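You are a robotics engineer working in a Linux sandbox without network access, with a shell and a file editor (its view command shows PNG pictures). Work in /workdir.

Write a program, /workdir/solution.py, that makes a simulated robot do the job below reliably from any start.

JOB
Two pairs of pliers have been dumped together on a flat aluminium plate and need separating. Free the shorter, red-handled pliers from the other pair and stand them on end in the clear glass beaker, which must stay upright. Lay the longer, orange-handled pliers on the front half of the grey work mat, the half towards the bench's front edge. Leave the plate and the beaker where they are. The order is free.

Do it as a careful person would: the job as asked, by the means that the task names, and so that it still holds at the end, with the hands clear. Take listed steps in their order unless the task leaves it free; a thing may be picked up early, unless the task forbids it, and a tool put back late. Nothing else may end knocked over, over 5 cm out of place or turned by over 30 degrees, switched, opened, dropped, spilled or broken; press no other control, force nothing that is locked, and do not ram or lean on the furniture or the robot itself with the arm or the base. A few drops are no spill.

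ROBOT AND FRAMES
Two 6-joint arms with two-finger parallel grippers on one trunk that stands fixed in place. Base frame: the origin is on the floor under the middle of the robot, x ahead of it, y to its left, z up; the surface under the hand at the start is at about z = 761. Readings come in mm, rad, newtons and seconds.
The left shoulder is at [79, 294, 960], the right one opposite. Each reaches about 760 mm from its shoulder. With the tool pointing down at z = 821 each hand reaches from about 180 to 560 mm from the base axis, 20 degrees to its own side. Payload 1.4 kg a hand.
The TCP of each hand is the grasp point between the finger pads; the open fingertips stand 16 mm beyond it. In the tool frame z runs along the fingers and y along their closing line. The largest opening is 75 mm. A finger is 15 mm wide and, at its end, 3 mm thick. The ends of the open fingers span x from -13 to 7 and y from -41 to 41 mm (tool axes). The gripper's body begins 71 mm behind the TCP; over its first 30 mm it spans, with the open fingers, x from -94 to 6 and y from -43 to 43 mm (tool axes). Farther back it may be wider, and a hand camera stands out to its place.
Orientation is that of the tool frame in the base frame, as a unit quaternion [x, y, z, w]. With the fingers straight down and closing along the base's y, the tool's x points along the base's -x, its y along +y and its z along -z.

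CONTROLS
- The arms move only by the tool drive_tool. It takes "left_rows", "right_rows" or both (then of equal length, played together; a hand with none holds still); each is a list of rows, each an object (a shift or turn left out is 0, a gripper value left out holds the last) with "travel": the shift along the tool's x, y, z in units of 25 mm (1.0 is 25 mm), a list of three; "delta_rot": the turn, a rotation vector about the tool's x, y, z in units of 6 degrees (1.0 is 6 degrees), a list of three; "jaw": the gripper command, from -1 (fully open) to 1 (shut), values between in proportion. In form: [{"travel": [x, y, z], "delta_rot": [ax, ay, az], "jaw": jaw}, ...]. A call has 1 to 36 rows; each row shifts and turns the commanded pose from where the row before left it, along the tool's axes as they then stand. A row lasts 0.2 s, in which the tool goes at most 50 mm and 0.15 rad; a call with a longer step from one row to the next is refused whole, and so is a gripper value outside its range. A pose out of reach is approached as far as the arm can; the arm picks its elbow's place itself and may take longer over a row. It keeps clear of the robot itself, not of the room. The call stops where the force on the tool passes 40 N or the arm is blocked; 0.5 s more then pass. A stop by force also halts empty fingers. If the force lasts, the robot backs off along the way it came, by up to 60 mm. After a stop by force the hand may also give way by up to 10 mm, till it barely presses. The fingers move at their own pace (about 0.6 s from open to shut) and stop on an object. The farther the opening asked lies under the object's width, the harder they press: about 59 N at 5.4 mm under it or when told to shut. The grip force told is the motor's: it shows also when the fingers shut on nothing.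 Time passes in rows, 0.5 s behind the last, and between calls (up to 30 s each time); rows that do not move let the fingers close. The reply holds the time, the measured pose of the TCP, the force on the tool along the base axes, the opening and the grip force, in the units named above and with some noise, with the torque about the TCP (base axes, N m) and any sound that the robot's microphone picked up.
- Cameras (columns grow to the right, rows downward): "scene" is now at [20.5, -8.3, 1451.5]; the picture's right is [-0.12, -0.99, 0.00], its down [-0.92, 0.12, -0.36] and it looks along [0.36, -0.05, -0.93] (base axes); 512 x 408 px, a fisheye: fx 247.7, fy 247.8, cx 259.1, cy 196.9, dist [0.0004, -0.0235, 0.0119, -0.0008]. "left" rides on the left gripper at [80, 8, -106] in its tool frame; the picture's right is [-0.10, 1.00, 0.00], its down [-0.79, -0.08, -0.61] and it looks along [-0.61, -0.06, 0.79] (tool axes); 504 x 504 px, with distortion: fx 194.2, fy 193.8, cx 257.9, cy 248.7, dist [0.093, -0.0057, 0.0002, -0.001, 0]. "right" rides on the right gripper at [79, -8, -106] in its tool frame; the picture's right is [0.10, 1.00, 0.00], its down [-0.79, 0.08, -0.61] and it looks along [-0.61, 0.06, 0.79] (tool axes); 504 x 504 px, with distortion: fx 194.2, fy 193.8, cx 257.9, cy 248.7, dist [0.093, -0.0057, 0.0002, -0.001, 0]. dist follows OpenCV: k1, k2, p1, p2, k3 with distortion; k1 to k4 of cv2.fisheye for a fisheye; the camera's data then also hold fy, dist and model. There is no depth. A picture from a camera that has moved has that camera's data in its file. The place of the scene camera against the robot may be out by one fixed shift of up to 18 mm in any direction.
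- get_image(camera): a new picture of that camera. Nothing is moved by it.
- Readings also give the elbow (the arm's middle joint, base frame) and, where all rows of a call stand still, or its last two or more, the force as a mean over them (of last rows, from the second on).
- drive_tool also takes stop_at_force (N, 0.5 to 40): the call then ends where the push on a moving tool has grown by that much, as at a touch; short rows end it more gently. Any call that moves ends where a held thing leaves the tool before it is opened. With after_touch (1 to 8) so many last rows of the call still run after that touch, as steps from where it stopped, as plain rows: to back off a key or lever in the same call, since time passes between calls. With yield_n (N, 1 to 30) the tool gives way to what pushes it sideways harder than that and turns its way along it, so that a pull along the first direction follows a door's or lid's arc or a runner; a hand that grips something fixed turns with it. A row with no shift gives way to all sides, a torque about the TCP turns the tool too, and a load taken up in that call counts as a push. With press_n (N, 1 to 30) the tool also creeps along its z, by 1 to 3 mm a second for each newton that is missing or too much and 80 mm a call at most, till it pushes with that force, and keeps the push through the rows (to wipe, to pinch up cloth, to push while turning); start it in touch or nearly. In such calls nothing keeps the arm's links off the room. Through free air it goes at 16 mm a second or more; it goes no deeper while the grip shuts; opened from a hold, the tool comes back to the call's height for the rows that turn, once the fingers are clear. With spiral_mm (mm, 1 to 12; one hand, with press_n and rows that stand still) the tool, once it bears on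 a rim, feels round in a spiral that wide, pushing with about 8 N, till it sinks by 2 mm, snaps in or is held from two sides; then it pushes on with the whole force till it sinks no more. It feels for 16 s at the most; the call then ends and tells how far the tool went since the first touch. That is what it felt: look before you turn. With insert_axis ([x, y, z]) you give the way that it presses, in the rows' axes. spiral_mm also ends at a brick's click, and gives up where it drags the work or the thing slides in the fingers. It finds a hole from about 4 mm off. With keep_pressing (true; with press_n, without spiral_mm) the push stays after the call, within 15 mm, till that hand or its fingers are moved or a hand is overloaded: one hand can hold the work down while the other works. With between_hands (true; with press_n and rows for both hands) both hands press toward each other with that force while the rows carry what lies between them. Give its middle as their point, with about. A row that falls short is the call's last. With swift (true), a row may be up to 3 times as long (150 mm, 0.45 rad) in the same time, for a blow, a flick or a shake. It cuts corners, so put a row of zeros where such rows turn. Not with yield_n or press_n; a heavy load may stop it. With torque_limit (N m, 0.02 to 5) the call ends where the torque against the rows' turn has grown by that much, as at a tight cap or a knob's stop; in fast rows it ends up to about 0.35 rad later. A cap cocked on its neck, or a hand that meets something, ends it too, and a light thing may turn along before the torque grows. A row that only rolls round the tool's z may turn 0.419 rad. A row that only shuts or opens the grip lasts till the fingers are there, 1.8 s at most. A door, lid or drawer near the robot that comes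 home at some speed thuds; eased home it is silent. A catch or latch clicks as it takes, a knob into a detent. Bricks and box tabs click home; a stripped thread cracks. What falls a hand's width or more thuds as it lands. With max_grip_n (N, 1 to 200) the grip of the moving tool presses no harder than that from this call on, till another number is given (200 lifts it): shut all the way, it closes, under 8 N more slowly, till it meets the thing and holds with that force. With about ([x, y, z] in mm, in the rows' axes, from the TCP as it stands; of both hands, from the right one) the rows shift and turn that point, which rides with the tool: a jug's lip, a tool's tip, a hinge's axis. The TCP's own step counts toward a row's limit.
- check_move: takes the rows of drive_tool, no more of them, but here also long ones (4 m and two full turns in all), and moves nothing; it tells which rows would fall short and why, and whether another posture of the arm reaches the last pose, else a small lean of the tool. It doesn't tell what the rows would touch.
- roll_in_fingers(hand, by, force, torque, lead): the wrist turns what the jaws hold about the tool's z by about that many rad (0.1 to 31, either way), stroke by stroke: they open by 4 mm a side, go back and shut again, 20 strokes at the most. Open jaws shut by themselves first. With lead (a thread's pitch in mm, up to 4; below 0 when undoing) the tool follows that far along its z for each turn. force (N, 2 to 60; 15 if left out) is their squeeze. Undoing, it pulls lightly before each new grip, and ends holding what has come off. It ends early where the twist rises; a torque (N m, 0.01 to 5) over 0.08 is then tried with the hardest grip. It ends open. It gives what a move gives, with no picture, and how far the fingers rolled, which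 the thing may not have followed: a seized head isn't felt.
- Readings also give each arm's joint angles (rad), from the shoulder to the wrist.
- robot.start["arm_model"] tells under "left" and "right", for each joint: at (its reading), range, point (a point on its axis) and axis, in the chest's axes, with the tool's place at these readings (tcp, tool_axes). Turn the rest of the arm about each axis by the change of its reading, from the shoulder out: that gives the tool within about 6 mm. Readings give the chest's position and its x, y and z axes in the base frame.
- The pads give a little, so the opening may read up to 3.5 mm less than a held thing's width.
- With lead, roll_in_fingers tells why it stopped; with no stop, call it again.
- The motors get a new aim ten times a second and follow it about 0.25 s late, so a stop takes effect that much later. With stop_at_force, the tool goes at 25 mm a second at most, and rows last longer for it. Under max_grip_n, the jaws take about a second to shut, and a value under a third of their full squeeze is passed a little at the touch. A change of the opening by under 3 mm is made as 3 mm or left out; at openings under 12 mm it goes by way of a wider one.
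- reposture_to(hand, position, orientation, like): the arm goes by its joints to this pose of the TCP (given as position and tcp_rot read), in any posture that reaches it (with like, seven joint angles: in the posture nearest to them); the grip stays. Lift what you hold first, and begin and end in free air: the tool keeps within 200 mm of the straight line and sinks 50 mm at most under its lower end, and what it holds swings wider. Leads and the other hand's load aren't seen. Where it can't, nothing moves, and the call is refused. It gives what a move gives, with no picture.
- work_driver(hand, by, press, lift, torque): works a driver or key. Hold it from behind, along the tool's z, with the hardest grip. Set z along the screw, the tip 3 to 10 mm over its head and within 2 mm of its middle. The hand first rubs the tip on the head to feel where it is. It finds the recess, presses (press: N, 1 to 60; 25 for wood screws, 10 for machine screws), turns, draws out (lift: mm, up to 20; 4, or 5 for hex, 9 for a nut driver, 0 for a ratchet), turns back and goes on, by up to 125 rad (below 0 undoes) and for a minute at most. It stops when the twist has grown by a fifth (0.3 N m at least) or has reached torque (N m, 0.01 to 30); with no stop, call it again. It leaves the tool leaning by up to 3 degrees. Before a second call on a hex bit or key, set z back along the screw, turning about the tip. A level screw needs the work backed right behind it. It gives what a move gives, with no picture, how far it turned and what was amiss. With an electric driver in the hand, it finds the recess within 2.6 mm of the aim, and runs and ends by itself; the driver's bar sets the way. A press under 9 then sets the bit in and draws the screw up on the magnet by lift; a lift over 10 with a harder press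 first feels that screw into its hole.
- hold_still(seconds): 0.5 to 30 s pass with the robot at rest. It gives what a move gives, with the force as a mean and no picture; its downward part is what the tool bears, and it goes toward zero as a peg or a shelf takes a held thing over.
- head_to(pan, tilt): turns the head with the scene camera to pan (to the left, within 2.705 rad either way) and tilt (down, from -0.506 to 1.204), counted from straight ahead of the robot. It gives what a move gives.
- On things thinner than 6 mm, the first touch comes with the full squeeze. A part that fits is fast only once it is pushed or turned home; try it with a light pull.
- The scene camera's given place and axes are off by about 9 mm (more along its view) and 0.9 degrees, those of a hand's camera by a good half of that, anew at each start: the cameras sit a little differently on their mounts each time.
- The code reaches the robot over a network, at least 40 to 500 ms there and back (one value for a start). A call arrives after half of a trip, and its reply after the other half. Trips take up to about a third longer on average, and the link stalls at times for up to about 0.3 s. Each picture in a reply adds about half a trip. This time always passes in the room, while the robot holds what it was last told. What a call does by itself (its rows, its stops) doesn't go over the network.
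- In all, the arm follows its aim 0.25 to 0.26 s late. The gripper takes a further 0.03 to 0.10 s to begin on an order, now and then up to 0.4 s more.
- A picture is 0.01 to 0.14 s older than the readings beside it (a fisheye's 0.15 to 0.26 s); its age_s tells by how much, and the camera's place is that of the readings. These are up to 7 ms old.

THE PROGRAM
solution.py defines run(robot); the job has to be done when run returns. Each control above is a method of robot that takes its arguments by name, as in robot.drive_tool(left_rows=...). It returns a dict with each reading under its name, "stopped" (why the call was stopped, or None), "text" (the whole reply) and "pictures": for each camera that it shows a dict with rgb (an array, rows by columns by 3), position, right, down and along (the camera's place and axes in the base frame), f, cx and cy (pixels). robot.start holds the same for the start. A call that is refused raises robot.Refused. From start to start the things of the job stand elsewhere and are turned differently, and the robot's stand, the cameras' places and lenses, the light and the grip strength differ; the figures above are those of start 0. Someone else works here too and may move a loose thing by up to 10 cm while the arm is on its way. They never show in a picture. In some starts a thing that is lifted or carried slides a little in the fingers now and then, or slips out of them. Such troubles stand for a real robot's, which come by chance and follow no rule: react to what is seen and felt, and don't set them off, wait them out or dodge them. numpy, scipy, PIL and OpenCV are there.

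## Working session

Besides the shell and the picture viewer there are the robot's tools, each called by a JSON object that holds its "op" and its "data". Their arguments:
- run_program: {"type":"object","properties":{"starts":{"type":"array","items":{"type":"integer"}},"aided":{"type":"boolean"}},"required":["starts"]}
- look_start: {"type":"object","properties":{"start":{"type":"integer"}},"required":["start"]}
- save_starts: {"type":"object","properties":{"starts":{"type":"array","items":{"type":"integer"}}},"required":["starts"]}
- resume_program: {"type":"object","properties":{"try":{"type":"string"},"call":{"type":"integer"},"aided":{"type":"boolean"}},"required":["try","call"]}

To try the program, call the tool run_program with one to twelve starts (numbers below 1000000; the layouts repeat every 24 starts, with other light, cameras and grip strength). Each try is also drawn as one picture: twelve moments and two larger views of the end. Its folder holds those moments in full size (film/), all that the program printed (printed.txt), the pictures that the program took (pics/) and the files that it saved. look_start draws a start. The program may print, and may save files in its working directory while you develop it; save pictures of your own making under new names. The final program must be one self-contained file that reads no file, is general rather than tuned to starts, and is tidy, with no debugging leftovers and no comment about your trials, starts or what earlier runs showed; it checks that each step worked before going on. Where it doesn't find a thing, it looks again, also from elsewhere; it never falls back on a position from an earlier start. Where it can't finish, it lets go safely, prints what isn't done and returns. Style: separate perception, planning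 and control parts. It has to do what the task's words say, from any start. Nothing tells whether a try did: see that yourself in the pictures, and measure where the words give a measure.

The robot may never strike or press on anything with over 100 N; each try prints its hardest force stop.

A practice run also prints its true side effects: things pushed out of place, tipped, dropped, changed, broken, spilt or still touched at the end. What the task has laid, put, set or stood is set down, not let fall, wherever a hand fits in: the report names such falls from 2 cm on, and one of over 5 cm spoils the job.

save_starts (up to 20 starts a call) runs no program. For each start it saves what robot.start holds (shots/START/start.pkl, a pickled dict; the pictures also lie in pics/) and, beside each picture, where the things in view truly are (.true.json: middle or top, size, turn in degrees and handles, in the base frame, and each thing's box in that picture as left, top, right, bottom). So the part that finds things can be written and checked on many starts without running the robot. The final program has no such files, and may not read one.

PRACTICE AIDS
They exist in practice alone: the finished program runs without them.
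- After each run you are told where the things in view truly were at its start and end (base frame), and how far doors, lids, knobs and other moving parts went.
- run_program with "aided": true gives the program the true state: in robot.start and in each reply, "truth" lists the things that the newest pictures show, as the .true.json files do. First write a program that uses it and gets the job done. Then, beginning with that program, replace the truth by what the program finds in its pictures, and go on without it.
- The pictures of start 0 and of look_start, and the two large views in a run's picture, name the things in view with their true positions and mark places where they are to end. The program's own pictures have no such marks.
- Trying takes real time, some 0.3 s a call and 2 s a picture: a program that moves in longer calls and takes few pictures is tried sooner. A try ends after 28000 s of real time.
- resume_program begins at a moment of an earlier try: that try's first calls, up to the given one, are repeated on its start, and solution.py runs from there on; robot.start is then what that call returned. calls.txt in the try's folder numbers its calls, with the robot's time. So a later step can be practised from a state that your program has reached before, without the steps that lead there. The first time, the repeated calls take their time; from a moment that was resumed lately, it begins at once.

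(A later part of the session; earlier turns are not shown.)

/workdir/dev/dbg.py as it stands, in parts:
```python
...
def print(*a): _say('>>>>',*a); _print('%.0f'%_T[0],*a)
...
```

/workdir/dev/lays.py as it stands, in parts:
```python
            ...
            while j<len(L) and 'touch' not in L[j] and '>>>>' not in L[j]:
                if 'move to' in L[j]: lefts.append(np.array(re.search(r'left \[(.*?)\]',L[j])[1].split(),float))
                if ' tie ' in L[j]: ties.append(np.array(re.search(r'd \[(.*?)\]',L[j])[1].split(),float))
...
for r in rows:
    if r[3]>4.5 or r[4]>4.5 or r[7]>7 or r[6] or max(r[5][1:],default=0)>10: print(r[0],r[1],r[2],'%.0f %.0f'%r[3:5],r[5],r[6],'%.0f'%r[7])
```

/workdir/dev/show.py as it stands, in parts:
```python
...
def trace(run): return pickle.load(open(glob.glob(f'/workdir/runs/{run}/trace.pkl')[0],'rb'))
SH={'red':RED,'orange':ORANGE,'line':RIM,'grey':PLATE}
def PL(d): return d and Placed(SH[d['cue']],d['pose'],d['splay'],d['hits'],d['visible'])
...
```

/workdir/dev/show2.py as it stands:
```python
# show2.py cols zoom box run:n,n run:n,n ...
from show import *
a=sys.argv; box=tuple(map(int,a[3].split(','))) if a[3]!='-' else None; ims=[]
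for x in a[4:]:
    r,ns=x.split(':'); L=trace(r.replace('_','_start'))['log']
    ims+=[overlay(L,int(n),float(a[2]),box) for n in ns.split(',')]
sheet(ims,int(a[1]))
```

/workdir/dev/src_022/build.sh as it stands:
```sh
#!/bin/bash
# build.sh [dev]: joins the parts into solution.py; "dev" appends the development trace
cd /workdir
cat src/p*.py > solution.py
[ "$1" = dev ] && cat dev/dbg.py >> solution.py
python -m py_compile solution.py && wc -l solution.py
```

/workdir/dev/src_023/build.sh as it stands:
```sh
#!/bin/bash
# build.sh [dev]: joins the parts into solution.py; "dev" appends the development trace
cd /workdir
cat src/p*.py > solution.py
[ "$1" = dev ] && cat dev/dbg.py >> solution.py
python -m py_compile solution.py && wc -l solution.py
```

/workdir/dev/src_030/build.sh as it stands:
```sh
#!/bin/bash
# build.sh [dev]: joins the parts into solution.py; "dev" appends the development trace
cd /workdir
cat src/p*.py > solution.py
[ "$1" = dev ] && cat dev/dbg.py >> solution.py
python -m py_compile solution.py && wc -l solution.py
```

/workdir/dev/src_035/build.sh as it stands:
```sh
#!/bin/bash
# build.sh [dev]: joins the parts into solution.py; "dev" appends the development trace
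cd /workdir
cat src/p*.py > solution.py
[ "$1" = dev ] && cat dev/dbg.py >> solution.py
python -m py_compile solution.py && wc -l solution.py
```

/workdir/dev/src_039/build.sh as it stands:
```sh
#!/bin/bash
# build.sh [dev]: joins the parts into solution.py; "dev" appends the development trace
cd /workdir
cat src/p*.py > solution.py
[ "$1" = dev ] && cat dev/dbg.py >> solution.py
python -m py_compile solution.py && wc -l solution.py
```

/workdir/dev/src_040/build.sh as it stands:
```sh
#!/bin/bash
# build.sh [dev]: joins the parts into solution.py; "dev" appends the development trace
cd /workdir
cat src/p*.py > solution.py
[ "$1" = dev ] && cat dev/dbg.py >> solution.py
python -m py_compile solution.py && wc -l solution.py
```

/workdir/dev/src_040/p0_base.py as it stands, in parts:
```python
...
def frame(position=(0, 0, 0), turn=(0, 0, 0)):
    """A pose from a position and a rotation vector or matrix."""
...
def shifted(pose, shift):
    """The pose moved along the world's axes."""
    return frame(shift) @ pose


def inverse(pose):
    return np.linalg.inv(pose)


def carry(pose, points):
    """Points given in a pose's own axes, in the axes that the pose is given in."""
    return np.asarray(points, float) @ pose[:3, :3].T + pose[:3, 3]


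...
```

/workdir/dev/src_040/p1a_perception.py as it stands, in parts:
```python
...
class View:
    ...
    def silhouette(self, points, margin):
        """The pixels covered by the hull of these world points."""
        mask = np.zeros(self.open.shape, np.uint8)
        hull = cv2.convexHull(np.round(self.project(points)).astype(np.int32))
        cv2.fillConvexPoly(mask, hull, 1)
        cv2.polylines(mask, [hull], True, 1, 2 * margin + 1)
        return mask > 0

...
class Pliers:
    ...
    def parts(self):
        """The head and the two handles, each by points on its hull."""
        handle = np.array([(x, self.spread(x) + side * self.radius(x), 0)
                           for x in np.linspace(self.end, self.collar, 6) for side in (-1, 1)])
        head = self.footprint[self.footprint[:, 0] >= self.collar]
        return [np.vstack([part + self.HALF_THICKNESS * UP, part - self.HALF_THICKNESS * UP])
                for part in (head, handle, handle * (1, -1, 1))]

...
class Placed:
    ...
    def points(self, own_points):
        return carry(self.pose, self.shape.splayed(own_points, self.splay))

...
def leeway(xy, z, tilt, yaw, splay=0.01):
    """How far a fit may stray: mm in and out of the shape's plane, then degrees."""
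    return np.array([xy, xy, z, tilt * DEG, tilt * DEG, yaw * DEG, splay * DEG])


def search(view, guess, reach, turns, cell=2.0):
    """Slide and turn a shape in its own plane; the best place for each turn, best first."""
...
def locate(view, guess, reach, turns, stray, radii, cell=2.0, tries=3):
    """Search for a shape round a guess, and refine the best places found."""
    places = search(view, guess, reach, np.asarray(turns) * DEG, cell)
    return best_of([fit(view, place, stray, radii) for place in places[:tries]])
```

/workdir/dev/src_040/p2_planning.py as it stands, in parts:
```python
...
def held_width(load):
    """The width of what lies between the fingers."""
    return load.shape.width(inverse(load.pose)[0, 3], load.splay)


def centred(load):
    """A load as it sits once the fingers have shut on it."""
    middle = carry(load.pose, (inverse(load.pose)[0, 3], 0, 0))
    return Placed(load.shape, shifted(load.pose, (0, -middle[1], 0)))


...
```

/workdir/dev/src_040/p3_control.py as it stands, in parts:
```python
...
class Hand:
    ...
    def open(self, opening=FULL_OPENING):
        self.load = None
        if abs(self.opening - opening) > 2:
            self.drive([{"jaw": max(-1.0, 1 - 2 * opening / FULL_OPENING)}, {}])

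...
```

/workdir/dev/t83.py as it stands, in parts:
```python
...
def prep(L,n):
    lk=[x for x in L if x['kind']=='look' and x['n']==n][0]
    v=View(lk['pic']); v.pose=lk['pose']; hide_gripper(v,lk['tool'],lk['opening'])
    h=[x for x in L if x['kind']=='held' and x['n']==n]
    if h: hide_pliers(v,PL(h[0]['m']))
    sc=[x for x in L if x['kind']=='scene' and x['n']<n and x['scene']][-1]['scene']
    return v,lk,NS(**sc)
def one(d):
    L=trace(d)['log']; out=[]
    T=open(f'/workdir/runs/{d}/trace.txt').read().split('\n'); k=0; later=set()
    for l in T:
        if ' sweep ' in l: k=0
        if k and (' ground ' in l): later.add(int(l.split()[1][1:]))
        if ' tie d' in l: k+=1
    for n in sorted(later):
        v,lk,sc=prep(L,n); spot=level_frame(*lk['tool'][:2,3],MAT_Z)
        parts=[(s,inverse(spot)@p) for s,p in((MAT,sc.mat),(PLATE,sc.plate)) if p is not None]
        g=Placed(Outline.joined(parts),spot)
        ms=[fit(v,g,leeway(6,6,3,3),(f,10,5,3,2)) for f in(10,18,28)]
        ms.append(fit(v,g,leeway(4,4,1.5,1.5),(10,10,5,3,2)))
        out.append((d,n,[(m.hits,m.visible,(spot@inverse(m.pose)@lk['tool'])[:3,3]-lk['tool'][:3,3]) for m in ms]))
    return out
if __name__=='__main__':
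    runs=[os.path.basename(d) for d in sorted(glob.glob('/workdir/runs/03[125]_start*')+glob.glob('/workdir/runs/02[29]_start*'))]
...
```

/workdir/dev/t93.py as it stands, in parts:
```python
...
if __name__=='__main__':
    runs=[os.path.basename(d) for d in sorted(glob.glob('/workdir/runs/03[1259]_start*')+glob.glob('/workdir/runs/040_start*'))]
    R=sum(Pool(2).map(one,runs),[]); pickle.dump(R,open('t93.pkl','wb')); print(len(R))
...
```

View /workdir/dev/a.png

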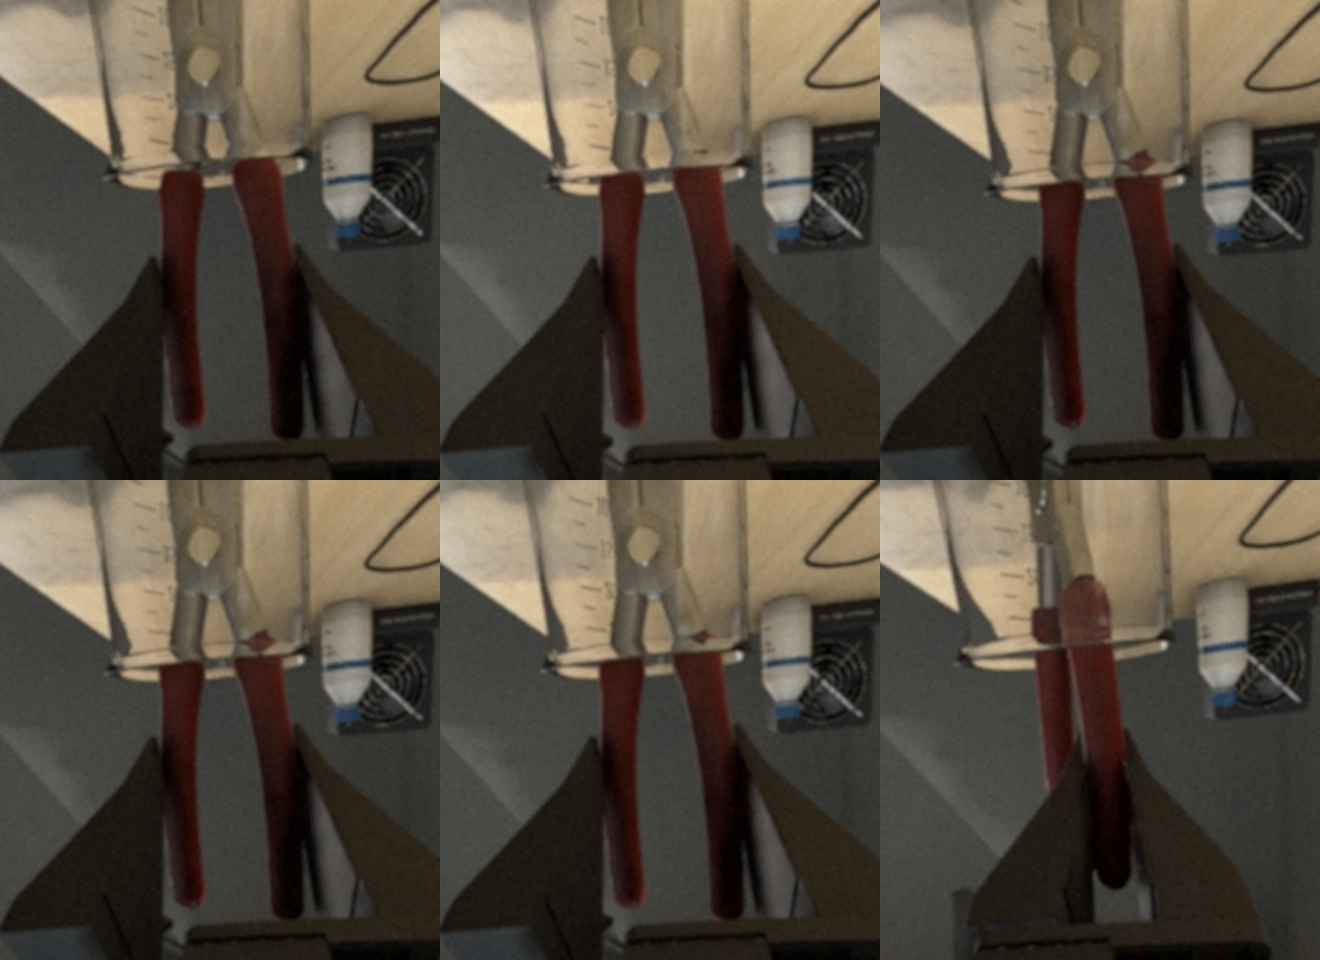

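```bash
cd /workdir; src/build.sh dev; cd dev; cat > t94.py <<'E'
from show import *
import re,os
rows=[]
for f in sorted(glob.glob('/workdir/runs/0[2-4]*_start*/trace.pkl')):
    run=f.split('/')[-2]
    if run[:3] not in('020','021','022','031','032','035','039','040'): continue
    L=trace(run)['log']; op={e['n']:e for e in L if e['kind']=='look'}
    held={}
    for e in L:
        if e['kind']=='held': held.setdefault(e['n'],e)
    cur=None
    for l in open(f[:-3]+'txt'):
        w=l.split()
        if w[1]=='shut': cur=dict(run=run,t=float(w[0]),shut=float(w[2]),ops=[],geo=[],end='ok',cue=None); rows.append(cur)
        elif len(w)>2 and w[2]=='held' and cur:
            n=int(w[1][1:])
            if not cur['ops'] or cur['ops'][-1][0]!=n:
                cur['ops'].append((n,op[n]['opening'])); h=held[n]; cur['cue']=h['m']['cue']
                T=inverse(h['m']['pose'])@h['tool']; o=op[n]['opening']/2
                d=[-carry(T,FINGER_END+(0,s*o,0))[:,2].min() for s in(1,-1)]
                cur['geo'].append(d)
        elif 'slipped' in l and cur: cur['end']='SLIP %.0f'%(float(w[0])-cur['t']); cur=None
        elif '>>>>' in l and cur and not cur['ops']: cur['end']='x'
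pickle.dump(rows,open('t94.pkl','wb'))
for cue in('red','orange'):
    R=[r for r in rows if r['cue']==cue and r['shut']>45]
    print(cue,len(R),'shut',np.percentile([r['shut'] for r in R],[0,5,25,50,75,95,100]),'drop',np.percentile([r['shut']-min(o for _,o in r['ops']) for r in R],[0,25,50,75,90,95,100]))
    print(' min depth',np.percentile([min(np.median(r['geo'],0)) for r in R],[0,5,25,50,75,95,100]))
    for r in R:
        if r['shut']-min(o for _,o in r['ops'])>1.2 or r['end']!='ok' or min(np.median(r['geo'],0))<2: print(' ',r['run'][:3]+r['run'][9:],r['shut'],[o for _,o in r['ops']],'depth',np.median(r['geo'],0),r['end'])
print('early slips',[r['shut'] for r in rows if not r['ops'] and 'SLIP' in r['end']])
E
python3 t94.py
```

```text
1851 solution.py
red 104 shut [51.3 52.4 53.4 53.6 54.  55.3 66.1] drop [-0.3  0.   0.4  1.1  2.4  3.2 13.3]
 min depth [ 1.   3.2  6.5  7.4  7.9  8.6 23.3]
  02015 53.9 [53.9] depth [4.7 4.8] SLIP 11
  02023 53.5 [52.8] depth [8.  7.8] SLIP 7
  02124 54.0 [54.3] depth [23.3 23.8] SLIP 7
  02130 53.5 [53.5, 51.4, 51.4, 51.4, 51.4, 51.4] depth [6.6 6.3] ok
  02131 53.7 [53.7, 52.5, 52.5, 52.5, 52.5, 52.2] depth [2.7 3.1] ok
  02132 53.3 [53.2, 52.4, 51.0, 51.0, 51.0, 50.8] depth [7.8 7.1] ok
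  02134 53.4 [53.4, 52.4, 52.0, 52.0, 52.0, 52.0] depth [8.2 8.4] ok
  02239 53.6 [52.8, 52.0, 52.0, 51.2, 51.2, 51.2] depth [5.7 3.5] ok
  02244 53.8 [53.8, 50.4] depth [8.7 8.7] SLIP 20
  03153 54.0 [52.8, 52.6, 52.6, 52.6, 52.6, 52.6] depth [8.2 8.7] ok
  03159 52.8 [52.8, 52.2, 52.2, 49.8, 49.8, 49.8] depth [7.1 6.2] ok
  03262 53.6 [53.6, 53.0, 52.4, 52.4, 52.4, 52.4] depth [12.1  7.4] ok
  03530 53.9 [53.9] depth [6.9 7. ] SLIP 7
  03530 54.2 [54.2, 54.2, 54.2, 54.2, 54.2, 54.2, 54.2, 54.2, 54.2, 54.2, 54.2, 54.2, 54.2, 54.2, 54.2, 54.2, 54.2, 54.2, 54.2, 54.2, 54.2, 54.2, 54.2] depth [1.  2.6] ok
  03531 54.3 [53.7, 53.1, 51.9, 51.9, 51.9, 51.9] depth [2.8 3.6] ok
  03535 53.8 [53.2, 53.2, 53.2, 53.2, 53.2, 52.0] depth [7.  7.4] ok
  03544 52.8 [52.8, 52.5, 52.5, 51.7, 51.7, 51.5, 51.5, 51.5] depth [7.1 5.6] ok
  03555 51.9 [51.9, 51.9] depth [8.5 8.1] SLIP 16
  03560 54.2 [54.2, 52.6, 52.6, 52.6, 52.6, 52.6] depth [13.   7.8] ok
  03563 53.4 [53.4, 52.6, 52.6, 50.8, 50.7, 50.7] depth [6.8 5.5] ok
  03972 53.6 [53.2, 53.2, 53.2, 52.8, 52.4, 52.4, 52.4] depth [6.7 6.3] ok
  03974 53.8 [53.5, 52.1, 52.1, 52.1, 52.1, 50.1] depth [12.6  5.7] ok
  03977 63.6 [52.2, 52.2, 52.2, 52.2, 52.2, 52.2, 52.2] depth [6.2 5.5] ok
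  03978 52.7 [52.7, 51.5, 51.5, 51.5, 51.5, 51.5, 51.5] depth [7.5 7.8] ok
  03980 55.4 [55.2, 53.4, 53.1, 52.4, 52.4, 52.4] depth [9.5 6.5] ok
  04084 54.2 [54.2, 52.4, 52.4, 52.4, 52.4, 52.4] depth [12.5  7.4] ok
  04089 53.8 [53.1, 50.9, 50.9, 50.9, 50.9, 50.6] depth [10.   5.8] SLIP 42
  04090 66.1 [52.8, 52.8, 52.8, 52.8, 52.8, 52.8] depth [8.9 8.3] ok
  04091 63.8 [57.4, 57.0, 56.2, 56.2, 56.2, 56.2] depth [7.6 7.6] ok
  04091 53.6 [53.6, 52.4, 52.4, 52.4, 52.4, 52.4, 52.4] depth [4.1 4.3] ok
orange 96 shut [50.1 51.7 52.4 54.5 55.2 57.  57.4] drop [-0.2  0.   0.   0.3  0.8  1.1  2.6]
 min depth [-6.8  2.3  4.4  5.6  7.3  8.4  9.3]
  02130 54.9 [54.9, 53.5, 53.5, 53.5, 53.5] depth [-5.2 -3.9] ok
  02237 55.2 [55.2, 55.2, 55.2, 55.2, 54.9] depth [-6.8 -2.9] ok
  03159 52.0 [51.4, 50.0, 50.0, 50.0, 50.0] depth [3.8 5.2] ok
  03263 54.8 [54.8] depth [5.4 5.1] SLIP 9
  03269 54.6 [53.8] depth [4.5 4.6] SLIP 9
  03534 54.7 [54.7] depth [6.9 6.2] SLIP 9
  03555 57.0 [57.0] depth [5.6 5.6] SLIP 12
  04083 53.0 [53.0, 51.6, 50.4, 50.4, 50.4] depth [9.1 9.5] ok
  04084 55.2 [55.2, 54.8, 54.8, 54.8, 54.8] depth [1.5 2.6] ok
  04085 54.5 [54.5, 53.8, 53.1, 53.1] depth [4.5 5.1] SLIP 22
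  04093 54.4 [54.4, 54.4, 54.4, 54.4, 54.4] depth [0.5 0.8] ok
early slips [54.2, 53.6, 55.7, 53.9, 53.6, 53.9, 53.4, 55.7, 53.6, 53.5, 54.0, 55.2, 55.1, 52.4, 53.6, 54.4, 54.0, 53.6, 24.6, 24.3, 52.6, 52.2, 25.4, 24.3, 24.0, 54.7, 53.0, 52.6, 54.0, 57.4, 55.5, 53.2, 53.2, 55.2, 54.1, 54.7, 57.2, 57.2, 57.2, 54.8, 55.4, 54.6, 55.2, 53.0, 52.1, 53.6, 54.5, 52.7, 52.5, 52.7, 54.0, 51.7, 52.1, 49.4, 53.2]
```

```bash
cd /workdir; cat > solution.py <<'E'
import numpy as np
from scipy.spatial.transform import Rotation
def run(robot):
    r=robot.start
    def say(tag,r): print(tag,r['left_position'],r['left_gripper_width'],r['left_gripper_force'],r['left_wrist_force'],r.get('stopped'))
    say('start',r)
    R=Rotation.from_quat(r['left_tcp_rot']).as_matrix()
    r=robot.drive_tool(left_rows=[{'jaw':1.0},{},{}],max_grip_n=15); say('eased',r)
    robot.get_image(camera='left')
    for i in range(6):
        r=robot.drive_tool(left_rows=[{'travel':(R.T@[0,0,-4/25]).tolist()}]); say('down',r)
        if r['stopped']: break
    robot.get_image(camera='left')
    say('up',robot.drive_tool(left_rows=[{'travel':(R.T@[0,0,6/25]).tolist()}]))
    say('open',robot.drive_tool(left_rows=[{'jaw':-1.0},{}]))
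    say('back',robot.drive_tool(left_rows=[{'travel':[0,0,-.5]}]*6))
    robot.get_image(camera='left')
E
```

```text
(no output)
```

{"op": "resume_program", "data": {"try": "040_start89", "call": 49}}

```text
start 89: the program ran to its end; ended at 78 s after 13 calls; force stops 0; side effects: none; picture: runs/043_start89/film.png
truly, at the start (base frame, mm): pliers middle [370.0, 135.0, 789.0], turned -91.0 degrees; water pump pliers middle [370.0, 129.0, 777.0], turned -90.0 degrees; grey work mat top [580.0, 265.0, 762.0], turned -90.0 degrees; lab beaker middle [347.0, -266.0, 808.0], turned -26.0 degrees; aluminium cooling plate middle [370.0, 130.0, 765.0], turned -90.0 degrees; big fan flashlight button middle [540.0, 288.0, 910.0], slid to -0.0 (shut 0.0, open 1.0); big fan flashlight middle [573.0, 278.0, 882.0], turned 73.0 degrees; nail brush middle [510.0, -85.0, 778.0], turned -85.0 degrees; solder spool middle [541.0, -196.0, 782.0], turned -60.0 degrees; cotton swab middle [545.0, 5.0, 764.0], turned -10.0 degrees; big fan flashlight tail cap middle [574.0, 278.0, 772.0], turned 73.0 degrees; cotton swab middle [592.0, -94.0, 763.0], turned 4.0 degrees; cotton swab middle [596.0, -72.0, 763.0], turned -3.0 degrees; led board middle [600.0, 15.0, 764.0], turned -90.0 degrees; fine tweezers arm middle [634.0, -4.0, 765.0], turned to -0.0 degrees (shut 0.0, open 2.0); led board middle [640.0, -170.0, 762.0], turned -10.0 degrees
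truly, at the end (base frame, mm): pliers middle [361.0, -264.0, 849.0], turned -128.0 degrees; beaker top [349.0, -267.0, 765.0], turned -26.0 degrees; water pump pliers middle [372.0, 129.0, 777.0], turned -90.0 degrees; lab beaker middle [347.0, -266.0, 808.0], turned -26.0 degrees; solder spool middle [541.0, -196.0, 782.0], turned -60.0 degrees; nail brush middle [510.0, -85.0, 778.0], turned -85.0 degrees; soldering iron middle [644.0, -280.0, 807.0], turned 0.0 degrees; cotton swab middle [592.0, -94.0, 763.0], turned 4.0 degrees; soldering iron cord middle [543.0, -400.0, 767.0]; led board middle [640.0, -170.0, 762.0], turned -10.0 degrees; soldering iron stand middle [640.0, -280.0, 788.0], turned -90.0 degrees; led board middle [600.0, 15.0, 764.0], turned -90.0 degrees; aluminium cooling plate middle [370.0, 130.0, 765.0], turned -90.0 degrees; led board middle [680.0, -120.0, 762.0], turned -50.0 degrees; fine tweezers arm middle [634.0, -4.0, 765.0], turned to -0.0 degrees (shut 0.0, open 2.0); alcohol bottle cap middle [525.0, -635.0, 894.0], turned -80.0 degrees
truly, parts that move: big fan flashlight button slides from 0 (shut) to 1 (open) mm: -0 at the start, -0 to -0 on the way, -0 at the end; fine tweezers arm turns from 0 (shut) to 2 (open) degrees: -0 at the start, -0 to -0 on the way, -0 at the end; solder station heat dial turns from -120 (shut) to 120 (open) degrees: -120 at the start, -120 to -120 on the way, -120 at the end; solder station power switch turns from -12 (shut) to 12 (open) degrees: -12 at the start, -12 to -12 on the way, -12 at the end
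start [364.7, -243.4, 883.2] 50.6 48.3 [-6.0, 4.8, -2.2] None
eased [364.9, -243.2, 883.4] 51.2 16.9 [-2.1, 1.1, -0.8] None
down [365.0, -243.5, 883.3] 51.2 16.5 [-1.6, 1.7, -0.5] None
down [365.5, -244.5, 879.3] 51.2 17.1 [-1.6, 0.8, 0.6] None
down [366.0, -245.6, 877.9] 51.2 16.8 [1.2, -1.5, -0.4] None
down [366.1, -245.3, 873.8] 51.2 17.1 [2.0, -2.7, -0.6] None
down [366.0, -245.3, 869.1] 51.2 16.9 [0.5, -1.3, 0.4] None
down [366.5, -245.8, 866.1] 51.2 17.0 [-1.3, 0.9, 0.7] None
up [366.7, -245.7, 866.4] 51.2 16.5 [-0.1, -0.5, -1.8] None
open [366.7, -247.0, 868.5] 74.9 0.1 [-1.4, 2.7, -1.2] None
back [369.2, -188.2, 912.5] 74.9 0.0 [4.2, -5.6, -0.4] None
```

```bash
cd /workdir; src/build.sh dev; cd dev; cat > t95.py <<'E'
from t83 import *
import re
def one(d):
    L=trace(d)['log']; out=[]; lays=[]
    H={}
    for e in L:
        if e['kind']=='held': H.setdefault(e['n'],[]).append(e)
    for n,h in H.items():
        if len(h)==2:
            v,lk,sc=prep(L,n)
            und=[e for e in L if e['kind']=='near' and e['n']<n and e['m']['cue']=='orange']
            if not und: continue
            u=PL(und[-1]['m']); m=h[1]['m']
            ly=locate(v,u,30,range(-12,13,4),leeway(8,2,1,5,1.5),(8,5,3,2,2))
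            out.append((d,n,m['hits'],m['visible'],m['pose'][2,3]-u.pose[2,3],ly.hits,ly.visible))
    T=[re.sub(r'\s+',' ',l) for l in open(f'/workdir/runs/{d}/trace.txt')]
    for i,l in enumerate(T):
        if ' LAY ' in l and 'array' in l:
            p,a=[np.array(x.split(','),float) for x in re.findall(r'array\(\[(.*?)\]',l)]
            spot=frame(p,Rotation.from_euler('ZYX',a,degrees=True).as_matrix())@frame((-41,0,0))
            j=i+1; lefts=[]
            while j<len(T) and 'touch' not in T[j] and '>>>>' not in T[j]:
                if 'move to' in T[j]: lefts.append(np.linalg.norm(np.array(re.search(r'left \[(.*?)\]',T[j])[1].split(),float)))
                j+=1
            if j+1<len(T) and 'touch' in T[j] and ' held ' in T[j+1] and 'FAILED' not in T[j+1]:
                n=int(T[j+1].split()[1][1:]); h=H[n][0]; lk=[e for e in L if e['kind']=='look' and e['n']==n][0]
                ti=[e for e in L if e['kind']=='tie' and e['n']==n]
                tool=shifted(lk['reading'],ti[0]['offset'])@ti[0]['twist'] if ti else lk['tool']
                pose=tool@inverse(h['tool'])@h['m']['pose']; sh=SH[h['m']['cue']]
                e=np.linalg.norm((carry(pose,sh.footprint)-carry(spot,sh.footprint))[:,:2],axis=1)
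                lays.append((d,h['m']['cue'],e.max(),e.mean(),lefts))
    return out,lays
if __name__=='__main__':
    runs=[os.path.basename(d) for d in sorted(glob.glob('/workdir/runs/03[1259]_start*')+glob.glob('/workdir/runs/040_start*')+glob.glob('/workdir/runs/02[012]_start*'))]
    R=Pool(2).map(one,runs); A=sum([r[0] for r in R],[]); B=sum([r[1] for r in R],[])
    print(len(A),np.percentile([a[5] for a in A],[0,5,25,50,100]))
    for a in A:
        if a[5]<25 or a[2]>=13: print(a[0],a[1],'carried %d/%d dz %.0f lying %d/%d'%a[2:])
    print(len(B),np.percentile([b[2] for b in B],[50,75,90,95,100]),np.percentile([b[4][1] for b in B],[50,75,90,95,100]))
    for b in B:
        if b[2]>9 or b[4][1]>4: print(b[0],b[1],'%.0f %.0f'%b[2:4],np.round(b[4]))
E
python3 t95.py
```

```text
1851 solution.py
99 [ 0.   8.8 17.  19.  40. ]
020_start0 8 carried 0/7 dz 109 lying 21/19
020_start1 8 carried 4/9 dz 99 lying 20/19
020_start11 20 carried 11/19 dz 86 lying 20/21
020_start15 18 carried 22/27 dz 101 lying 15/42
020_start15 24 carried 1/7 dz 92 lying 20/27
020_start17 8 carried 0/8 dz 111 lying 22/21
020_start21 8 carried 0/11 dz 112 lying 22/20
020_start23 8 carried 2/12 dz 91 lying 6/3
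020_start23 14 carried 8/44 dz 87 lying 21/21
020_start9 8 carried 3/8 dz 107 lying 20/18
021_start24 13 carried 0/5 dz 118 lying 3/10
021_start24 19 carried 3/34 dz 127 lying 9/8
021_start25 8 carried 1/13 dz 110 lying 18/16
021_start26 8 carried 0/9 dz 113 lying 20/19
021_start28 8 carried 0/10 dz 105 lying 20/18
021_start29 8 carried 2/8 dz 100 lying 19/19
021_start30 13 carried 3/7 dz 103 lying 7/6
021_start31 15 carried 3/13 dz 86 lying 5/24
021_start32 8 carried 0/9 dz 104 lying 21/18
021_start33 8 carried 0/7 dz 108 lying 20/20
021_start34 8 carried 8/12 dz 102 lying 16/10
021_start35 8 carried 2/9 dz 113 lying 21/18
022_start36 8 carried 11/24 dz 95 lying 20/20
022_start37 8 carried 0/10 dz 110 lying 19/18
022_start38 8 carried 0/8 dz 108 lying 20/19
022_start40 8 carried 0/6 dz 105 lying 19/17
022_start41 8 carried 4/7 dz 106 lying 22/20
022_start42 8 carried 0/10 dz 108 lying 20/19
022_start43 8 carried 0/7 dz 113 lying 23/21
022_start44 8 carried 0/8 dz 111 lying 23/19
022_start45 8 carried 0/10 dz 107 lying 18/17
022_start46 8 carried 0/8 dz 102 lying 20/19
022_start47 8 carried 5/16 dz 100 lying 23/21
031_start48 8 carried 0/10 dz 112 lying 21/20
031_start49 8 carried 0/9 dz 100 lying 19/19
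031_start50 8 carried 3/17 dz 112 lying 23/21
031_start52 8 carried 2/10 dz 96 lying 18/18
031_start53 8 carried 5/9 dz 104 lying 19/18
031_start54 8 carried 1/11 dz 97 lying 19/10
031_start55 23 carried 10/25 dz 75 lying 12/13
031_start56 8 carried 0/6 dz 111 lying 24/17
031_start57 8 carried 4/9 dz 106 lying 19/18
031_start58 8 carried 0/11 dz 107 lying 18/16
031_start59 8 carried 0/13 dz 114 lying 20/17
032_start60 8 carried 0/8 dz 109 lying 18/18
032_start62 8 carried 0/2 dz 110 lying 19/18
032_start63 36 carried 0/0 dz 102 lying 0/2
032_start64 8 carried 1/13 dz 105 lying 14/16
032_start65 8 carried 11/19 dz 116 lying 20/19
032_start66 8 carried 0/9 dz 108 lying 19/19
032_start67 8 carried 3/11 dz 112 lying 21/18
032_start68 8 carried 0/8 dz 107 lying 19/18
032_start69 14 carried 8/23 dz 57 lying 11/11
032_start70 8 carried 0/7 dz 103 lying 20/19
032_start71 8 carried 2/7 dz 107 lying 18/17
035_start13 8 carried 0/9 dz 110 lying 19/19
035_start15 8 carried 0/8 dz 108 lying 21/21
035_start24 13 carried 10/23 dz 106 lying 11/18
035_start30 21 carried 7/23 dz 51 lying 14/13
035_start30 41 carried 25/32 dz 11 lying 29/29
035_start30 47 carried 29/29 dz 2 lying 29/29
035_start30 53 carried 30/30 dz -1 lying 31/31
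035_start30 59 carried 9/22 dz 21 lying 15/14
035_start31 18 carried 21/25 dz 80 lying 27/26
035_start34 13 carried 10/24 dz 107 lying 14/15
035_start35 8 carried 4/15 dz 94 lying 11/12
035_start44 8 carried 0/7 dz 107 lying 23/21
035_start55 18 carried 13/21 dz 93 lying 31/28
035_start60 8 carried 1/13 dz 100 lying 18/16
035_start63 8 carried 3/9 dz 95 lying 17/16
035_start69 8 carried 0/8 dz 109 lying 18/15
039_start31 8 carried 4/17 dz 109 lying 17/11
039_start55 13 carried 1/15 dz 109 lying 16/10
039_start73 8 carried 0/9 dz 104 lying 19/14
039_start75 8 carried 3/18 dz 113 lying 19/12
039_start76 8 carried 12/26 dz 95 lying 19/17
039_start77 8 carried 0/15 dz 122 lying 23/20
039_start79 8 carried 3/18 dz 108 lying 13/8
039_start80 18 carried 2/25 dz 121 lying 15/13
040_start84 8 carried 0/7 dz 105 lying 18/18
040_start85 8 carried 2/13 dz 106 lying 11/17
040_start86 8 carried 7/20 dz 110 lying 17/20
040_start87 8 carried 0/7 dz 109 lying 18/17
040_start88 13 carried 0/7 dz 110 lying 16/11
040_start89 8 carried 3/10 dz 98 lying 18/12
040_start90 8 carried 15/30 dz 99 lying 32/28
040_start91 8 carried 9/20 dz 120 lying 12/24
040_start92 8 carried 0/8 dz 112 lying 19/19
040_start93 8 carried 14/18 dz 114 lying 15/31
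103 [ 4.1  6.2  8.6 10.5 18.9] [ 1.6  2.   2.3  2.5 11.5]
020_start17 orange 17 12 [3. 1. 1.]
031_start48 orange 10 10 [1. 1. 1.]
031_start54 orange 19 8 [3. 2. 2.]
031_start58 orange 15 7 [2. 1. 1.]
032_start65 orange 11 7 [3. 1. 1.]
032_start67 orange 15 8 [2. 2. 2.]
035_start30 red 5 5 [ 2.  9. 10.]
035_start34 orange 9 8 [3. 2. 1.]
039_start55 orange 9 7 [3. 2. 3.]
040_start86 orange 19 11 [ 2. 11.  9.]
```

```bash
cd /workdir; sed -E 's/ +/ /g' runs/040_start91/trace.txt | awk '$1<130' | grep -v -E "move to| tie |ground" | cut -c1-170; cd dev; python3 show2.py 3 1.5 110,60,400,340 040_91:7,8,9
```

```text
 3.0 sweep left [ 256. 410. 1030.5] lag [-0.2 -0.8 -4.3] 0.9deg
 6.9 sweep right [ 255. -410.4 1034.6] lag [-1.2 0.4 -0.2] 0.4deg
 8.3 #3 SCENE plate [303.3 107.8] rim [ 277.7 -156.2] stands False {'orange': [306, 148, 775, -89, 0, 80], 'red': [313, 148, 787, -91, 0, 94]}
 8.3 PICK red ['handles', 'finish'] ('1.01', 'left', 12, 1, 25, -4.2, 75)
 15.7 sweep left [310.4 143.2 901. ] lag [1.6 2. 1.7] 0.6deg
 15.7 #4 near 94/94 [310.9 146.5 788.3] [-90.8 -1.1 5.6] splay 0.1
 15.7 #4 near 38/37 [302.7 148.2 775.6] [-89.1 -1.8 -0.5] splay 0.2
 15.7 PICK red ['handles', 'finish'] ('0.85', 'left', 12, 1, 20, -5.5, 75)
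 21.1 #5 near 94/94 [311.9 147.1 790.4] [-91.1 -1.9 8. ] splay 0.0
 23.4 #6 near 94/94 [311.6 147.5 791.6] [-91.2 -3.2 5.6] splay -0.1
 26.9 #7 near 85/94 [314.6 148.6 778.8] [-91.9 -0.5 0.4] splay 0.9
 35.4 shut 63.8 fingers 4 [-9. -2.5 7.5]
 44.8 #8 held 52/66 change [-0.1 -0.8 0.2] [-0. 0.2 0.1] grip at [ 8.7 0.8 11.6] splay 0.6
 44.8 #8 held FAILED 9/20 change [-3.3 0.3 -2.3] [-1.9 -9.9 -0.1] grip at [14.3 -0.5 14.1] splay 0.1
 44.8 STAND 1.02 -105 dip 20
 55.8 sweep left [ 314.5 -51.6 1018. ] lag [ 2.6 9. -14.2] 3.8deg
 57.0 #9 held FAILED 0/79 change [40. -4. 0.] [ 0. 0. -0.] grip at [-31.3 4.8 11.6] splay 0.6
 57.0 >>>> Setback: the pliers are not to be seen in the fingers.
 67.7 sweep left [ 260.7 413.9 1029.4] lag [ 4.5 3.1 -5.4] 1.0deg
 68.8 #10 SCENE plate [303.5 108.3] rim [ 285.4 -163. ] stands False {'red': [228, -95, 770, 60, 0, 94]}
 75.8 #11 SCENE plate [303.7 108. ] rim [ 286.3 -163.3] stands False {'red': [228, -95, 770, 60, 0, 94]}
 82.3 #12 SCENE plate [303.7 108.3] rim [ 286.4 -163.1] stands False {'orange': [333, 546, 770, -127, 3, 88], 'red': [228, -95, 770, 60, 0, 94]}
 82.3 LAY 1.02 (array([386.6, 276.4, 769. ]), array([-75., 0., 0.]))
 92.3 sweep left [347.4 334.6 848.3] lag [-3.2 7.4 -5.5] 2.5deg
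 92.3 #13 held FAILED 0/79 change [40. -4. 0.] [ 0. 0. -0.] grip at [-31.3 4.8 11.6] splay 0.6
 93.8 #14 held FAILED 0/79 change [40. -4. 0.] [-0. 0. -0.] grip at [-31.3 4.8 11.6] splay 0.6
 96.7 #15 held FAILED 0/79 change [40. -4. 0.] [-0. 0. 0.] grip at [-31.3 4.8 11.6] splay 0.6
104.7 touch True F 5.4 lowest z 775.4 ypr [-74.9 -1. 0.2] lag [-2.9 6.2 5.2]
104.7 #16 held FAILED 0/79 change [40. -4. 0.] [-0. 0. -0.] grip at [-31.3 4.8 11.6] splay 0.6
114.7 sweep left [ 258. 409.8 1031. ] lag [ 1.8 -1. -3.8] 0.9deg
116.0 #17 SCENE plate [303.4 108.7] rim [ 286.3 -163.4] stands False {'orange': [381, 315, 769, -73, 0, 94], 'red': [228, -96, 770, 60, 0, 93]}
116.0 PICK red ['handles', 'finish'] None
116.0 PICK red ['handles', 'put_aside'] ('0.48', 'right', 12, -1, 20, 0.0, 74)
116.0 PICK red ['joint', 'put_aside'] ('0.60', 'right', 82, -1, 12, 0.0, 57)
116.0 PICK red ['head', 'put_aside'] ('0.90', 'right', 96, -1, 0, 0.0, 55)
129.9 sweep right [253.8 -61.1 878.6] lag [1.8 2. 3.8] 1.1deg
129.9 #18 near 85/94 [227.7 -89.2 766.6] [59.9 0.2 -0. ] splay -0.4
129.9 PICK red ['handles', 'finish'] None
129.9 PICK red ['handles', 'put_aside'] ('0.50', 'right', 30, -1, 12, 0.0, 74)
129.9 PICK red ['joint', 'put_aside'] ('0.60', 'right', 82, -1, 0, -0.0, 57)
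129.9 PICK red ['head', 'put_aside'] ('0.90', 'right', 96, -1, 0, -0.0, 55)
```

View /workdir/dev/a.png

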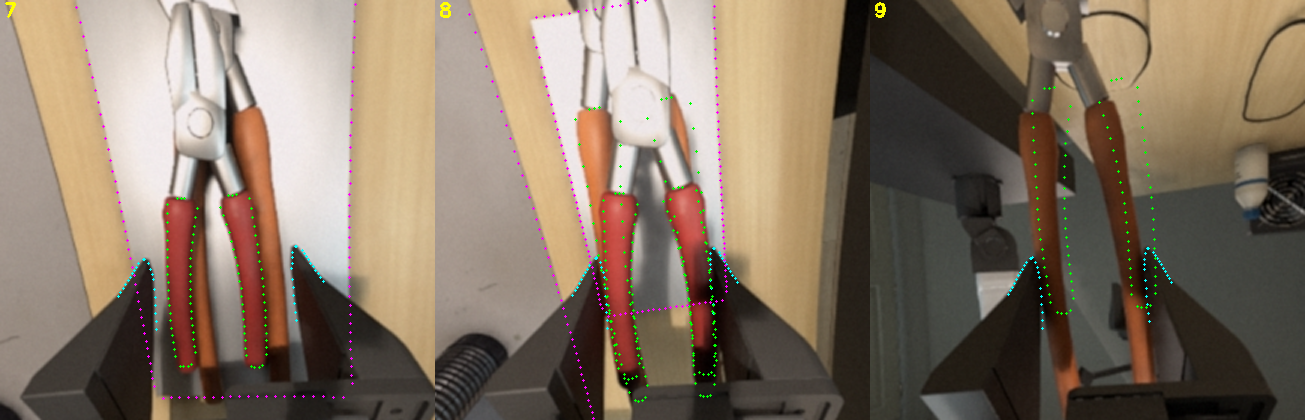

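```bash
cd /workdir/dev; cat > t96.py <<'E'
from t83 import *
def one(d):
    L=trace(d)['log']; out=[]; H={}
    for e in L:
        if e['kind']=='held': H.setdefault(e['n'],[]).append(e)
    for n,h in H.items():
        if len(h)==2:
            v,lk,sc=prep(L,n); load=centred(PL(h[1]['load'])); tool=h[1]['tool']
            g=load.at(tool@load.pose)
            m=locate(v,g,8,[-4,0,4],leeway(4,2,3,3),(6,4,2,2))
            px=((v.orange>.5)&(v.open>0)); 
            reg=np.zeros(px.shape,bool)
            for p in ORANGE.parts[1:]: reg|=v.silhouette(m.points(p),0)
            reg&=v.open>0
            thick=ndimage.distance_transform_edt(v.orange>.5)[v.open>0].max()
            out.append((d,n,m.hits,m.visible,px.sum(),(px&reg).sum()/max(reg.sum(),1),reg.sum(),thick))
    return out
if __name__=='__main__':
    runs=[os.path.basename(d) for d in sorted(glob.glob('/workdir/runs/03[1259]_start*')+glob.glob('/workdir/runs/040_start*')+glob.glob('/workdir/runs/02[012]_start*'))]
    A=sum(Pool(2).map(one,runs),[])
    for k in(2,4,5,7):
        print('by',k)
        for a in sorted(A,key=lambda a:-a[k])[:7]: print('  ',a[0],a[1],'%d/%d px %d fill %.2f of %d thick %.1f'%a[2:])
E
python3 t96.py; cd ..; for f in runs/0[2-4]*/trace.txt; do sed -E 's/\[/ /g; s/\]/ /g' $f | awk -v f=$f '/sweep/{z=0} $3=="near" && $4!="FAILED"{ if ($2!=p) { if (z && z-$7>7) print f,$2,$4,z,$7; z=$7}; p=$2 }'; done
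```

```text
by 2
   020_start15 18 24/28 px 2050 fill 0.56 of 3682 thick 11.0
   040_start93 8 13/19 px 958 fill 0.42 of 2083 thick 11.4
   022_start46 8 11/28 px 375 fill 0.10 of 3550 thick 5.0
   039_start31 8 11/25 px 279 fill 0.08 of 2807 thick 4.5
   020_start11 20 10/25 px 2111 fill 0.20 of 9095 thick 8.1
   031_start54 8 10/24 px 243 fill 0.07 of 3027 thick 4.0
   040_start89 8 10/21 px 273 fill 0.07 of 2939 thick 5.0
by 4
   035_start30 21 3/8 px 2639 fill 0.23 of 1330 thick 9.0
   020_start11 20 10/25 px 2111 fill 0.20 of 9095 thick 8.1
   020_start15 18 24/28 px 2050 fill 0.56 of 3682 thick 11.0
   035_start30 41 2/9 px 2043 fill 0.29 of 1704 thick 8.1
   021_start34 8 9/20 px 2006 fill 0.04 of 3013 thick 8.9
   035_start30 53 2/11 px 1972 fill 0.27 of 1776 thick 8.0
   035_start30 47 2/9 px 1916 fill 0.24 of 1762 thick 8.0
by 5
   020_start15 18 24/28 px 2050 fill 0.56 of 3682 thick 11.0
   040_start91 8 10/13 px 620 fill 0.42 of 1433 thick 10.2
   040_start93 8 13/19 px 958 fill 0.42 of 2083 thick 11.4
   035_start30 41 2/9 px 2043 fill 0.29 of 1704 thick 8.1
   035_start30 53 2/11 px 1972 fill 0.27 of 1776 thick 8.0
   035_start30 47 2/9 px 1916 fill 0.24 of 1762 thick 8.0
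   035_start30 21 3/8 px 2639 fill 0.23 of 1330 thick 9.0
by 7
   040_start93 8 13/19 px 958 fill 0.42 of 2083 thick 11.4
   020_start15 18 24/28 px 2050 fill 0.56 of 3682 thick 11.0
   040_start91 8 10/13 px 620 fill 0.42 of 1433 thick 10.2
   032_start69 14 0/2 px 1768 fill 0.00 of 379 thick 9.0
   035_start30 21 3/8 px 2639 fill 0.23 of 1330 thick 9.0
   021_start34 8 9/20 px 2006 fill 0.04 of 3013 thick 8.9
   020_start15 24 5/30 px 1800 fill 0.13 of 13120 thick 8.5
runs/040_start88/trace.txt #6 81/94 791.4 779.4
runs/040_start91/trace.txt #7 85/94 791.6 778.8
runs/040_start93/trace.txt #7 77/94 792.2 779.6
```

```bash
cd /workdir; diff <(sed '/development trace/,$d' runs/039_start81/solution.py) <(sed '/development trace/,$d' runs/040_start93/solution.py) | head -90; cd dev; cat > t97.py <<'E'
from show import *
o=[]
for f in sorted(glob.glob('/workdir/runs/0[2-4]*_start*/trace.pkl')):
    run=f.split('/')[-2]
    if run[:3] not in('021','022','031','032','039','040'): continue
    N=[e for e in trace(run)['log'] if e['kind']=='near' and e['n']<=7]
    u=[PL(e['m']) for e in N if e['m']['cue']=='orange']
    if not u: continue
    d=[cKDTree(u[0].footprint).query(PL(e['m']).footprint)[0][1::3].min() for e in N if e['m']['cue']=='red']
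    o.append((max(d),run))
print([('%.1f'%a,b[:3]+b[9:]) for a,b in sorted(o)[::-1][:16]])
E
python3 t97.py
```

```text
8a9
> from contextlib import contextmanager
1382c1383
<         while start - self.reading[2, 3] < reach:
---
>         for _ in range(int(reach / 4) + 15):
1383a1385,1386
>             if start - before >= reach:
>                 break
1488c1491
<         if seen is None:
---
>         if seen is None or (not first and gap(seen.pose, pair.pose)[0] > 15):
1726a1730
>         """Look, do the next step, and look again, till nothing is left that is worth a try."""
1730c1734
<             try:
---
>             with self.guarded():
1740,1743c1744,1761
<             except (Setback, self.robot.Refused) as setback:
<                 print(f"Setback: {setback}.")
<                 if self.attempt and not isinstance(setback, Slip):
<                     self.misses.append(self.attempt)
---
> 
>     def let_go(self):
>         """Set down straight below whatever could not even be put back."""
>         hand = self.holder
>         with self.guarded():
>             if hand and hand.touch_down(hand.lowest - BENCH_Z + 30):
>                 hand.open()
>                 hand.retrace()
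> 
>     @contextmanager
>     def guarded(self):
>         """Note a setback, so that the same step is not tried in the same way again."""
>         try:
>             yield
>         except (Setback, self.robot.Refused) as setback:
>             print(f"Setback: {setback}.")
>             if self.attempt and not isinstance(setback, Slip):
>                 self.misses.append(self.attempt)
1748a1767
>     job.let_go()
[('18.5', '04093'), ('18.3', '04091'), ('18.2', '04088'), ('18.0', '03972'), ('17.5', '03267'), ('17.5', '03260'), ('17.3', '04087'), ('17.2', '03955'), ('17.1', '03977'), ('17.0', '02124'), ('17.0', '03978'), ('17.0', '02239'), ('17.0', '03979'), ('16.9', '03980'), ('16.9', '03148'), ('16.9', '03269')]
```

```bash
cd /workdir/dev; cat > t98.py <<'E'
from show import *
o=[]
for f in sorted(glob.glob('/workdir/runs/0[2-4]*_start*/trace.pkl')):
    run=f.split('/')[-2]
    if run[:3] not in('020','021','022','031','032','035','039','040'): continue
    L=trace(run)['log']; op={e['n']:e for e in L if e['kind']=='look'}; H={}
    for e in L:
        if e['kind']=='held': H.setdefault(e['n'],[]).append(e)
    sh=None
    for l in open(f[:-3]+'txt'):
        w=l.split()
        if w[1]=='shut': sh=float(w[2])
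        elif len(w)>2 and w[2]=='held' and sh:
            n=int(w[1][1:]); ld=PL(H[n][0]['load']); o.append((sh-held_width(ld),op[n]['opening']-held_width(ld),ld.shape.cue,len(H[n]),run[:3]+run[9:],round(inverse(ld.pose)[0,3]))); sh=None
for cue,k in(('red',2),('red',1),('orange',1)):
    q=[x for x in o if x[2]==cue and x[3]==k]; print(cue,k,len(q),np.percentile([x[0] for x in q],[0,5,50,90,95,100]),[('%.1f %.1f'%x[:2],x[4],x[5]) for x in sorted(q)[::-1][:10]])
E
python3 t98.py; sed -i 's/for k in(2,4,5,7):/print([(a[0][:3]+a[0][9:],a[2],a[3]) for a in A if a[2]>=6 and a[2]>=.45*a[3]])\n    for k in():/' t96.py; python3 t96.py
```

```text
red 2 99 [-1.1 -0.1  1.2  2.   2.7 11.8] [('11.8 -1.5', '04090', -11), ('11.5 5.1', '04091', 9), ('11.4 0.0', '03977', 9), ('4.7 4.7', '04093', 9), ('4.6 4.6', '02015', 9), ('2.5 2.5', '04083', 8), ('2.4 2.4', '03271', 9), ('2.4 2.4', '03524', 8), ('2.1 1.9', '03980', 1), ('2.0 1.8', '03267', 9)]
red 1 15 [-0.3 -0.1  1.4  2.1  2.2  2.3] [('2.3 2.3', '03555', 17), ('2.2 1.6', '03531', 10), ('2.0 2.0', '03155', 9), ('1.8 1.8', '04091', 16), ('1.6 1.6', '03555', 10), ('1.5 1.5', '04093', 7), ('1.5 1.3', '02011', 7), ('1.4 1.4', '02131', 9), ('1.4 1.4', '02015', 7), ('1.1 1.1', '03530', 8)]
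orange 1 96 [-0.2  0.   1.   1.5  1.7  2. ] [('2.0 1.8', '02236', 50), ('1.8 1.6', '03150', 48), ('1.8 1.8', '02125', 27), ('1.7 1.7', '02240', 29), ('1.7 1.4', '02015', 30), ('1.7 1.7', '04084', 34), ('1.6 1.6', '03260', 29), ('1.5 1.5', '03268', 28), ('1.5 1.5', '03267', 51), ('1.5 1.1', '03560', 31)]
[('02015', 24, 28), ('02134', 9, 20), ('04089', 10, 21), ('04091', 10, 13), ('04093', 13, 19)]
```

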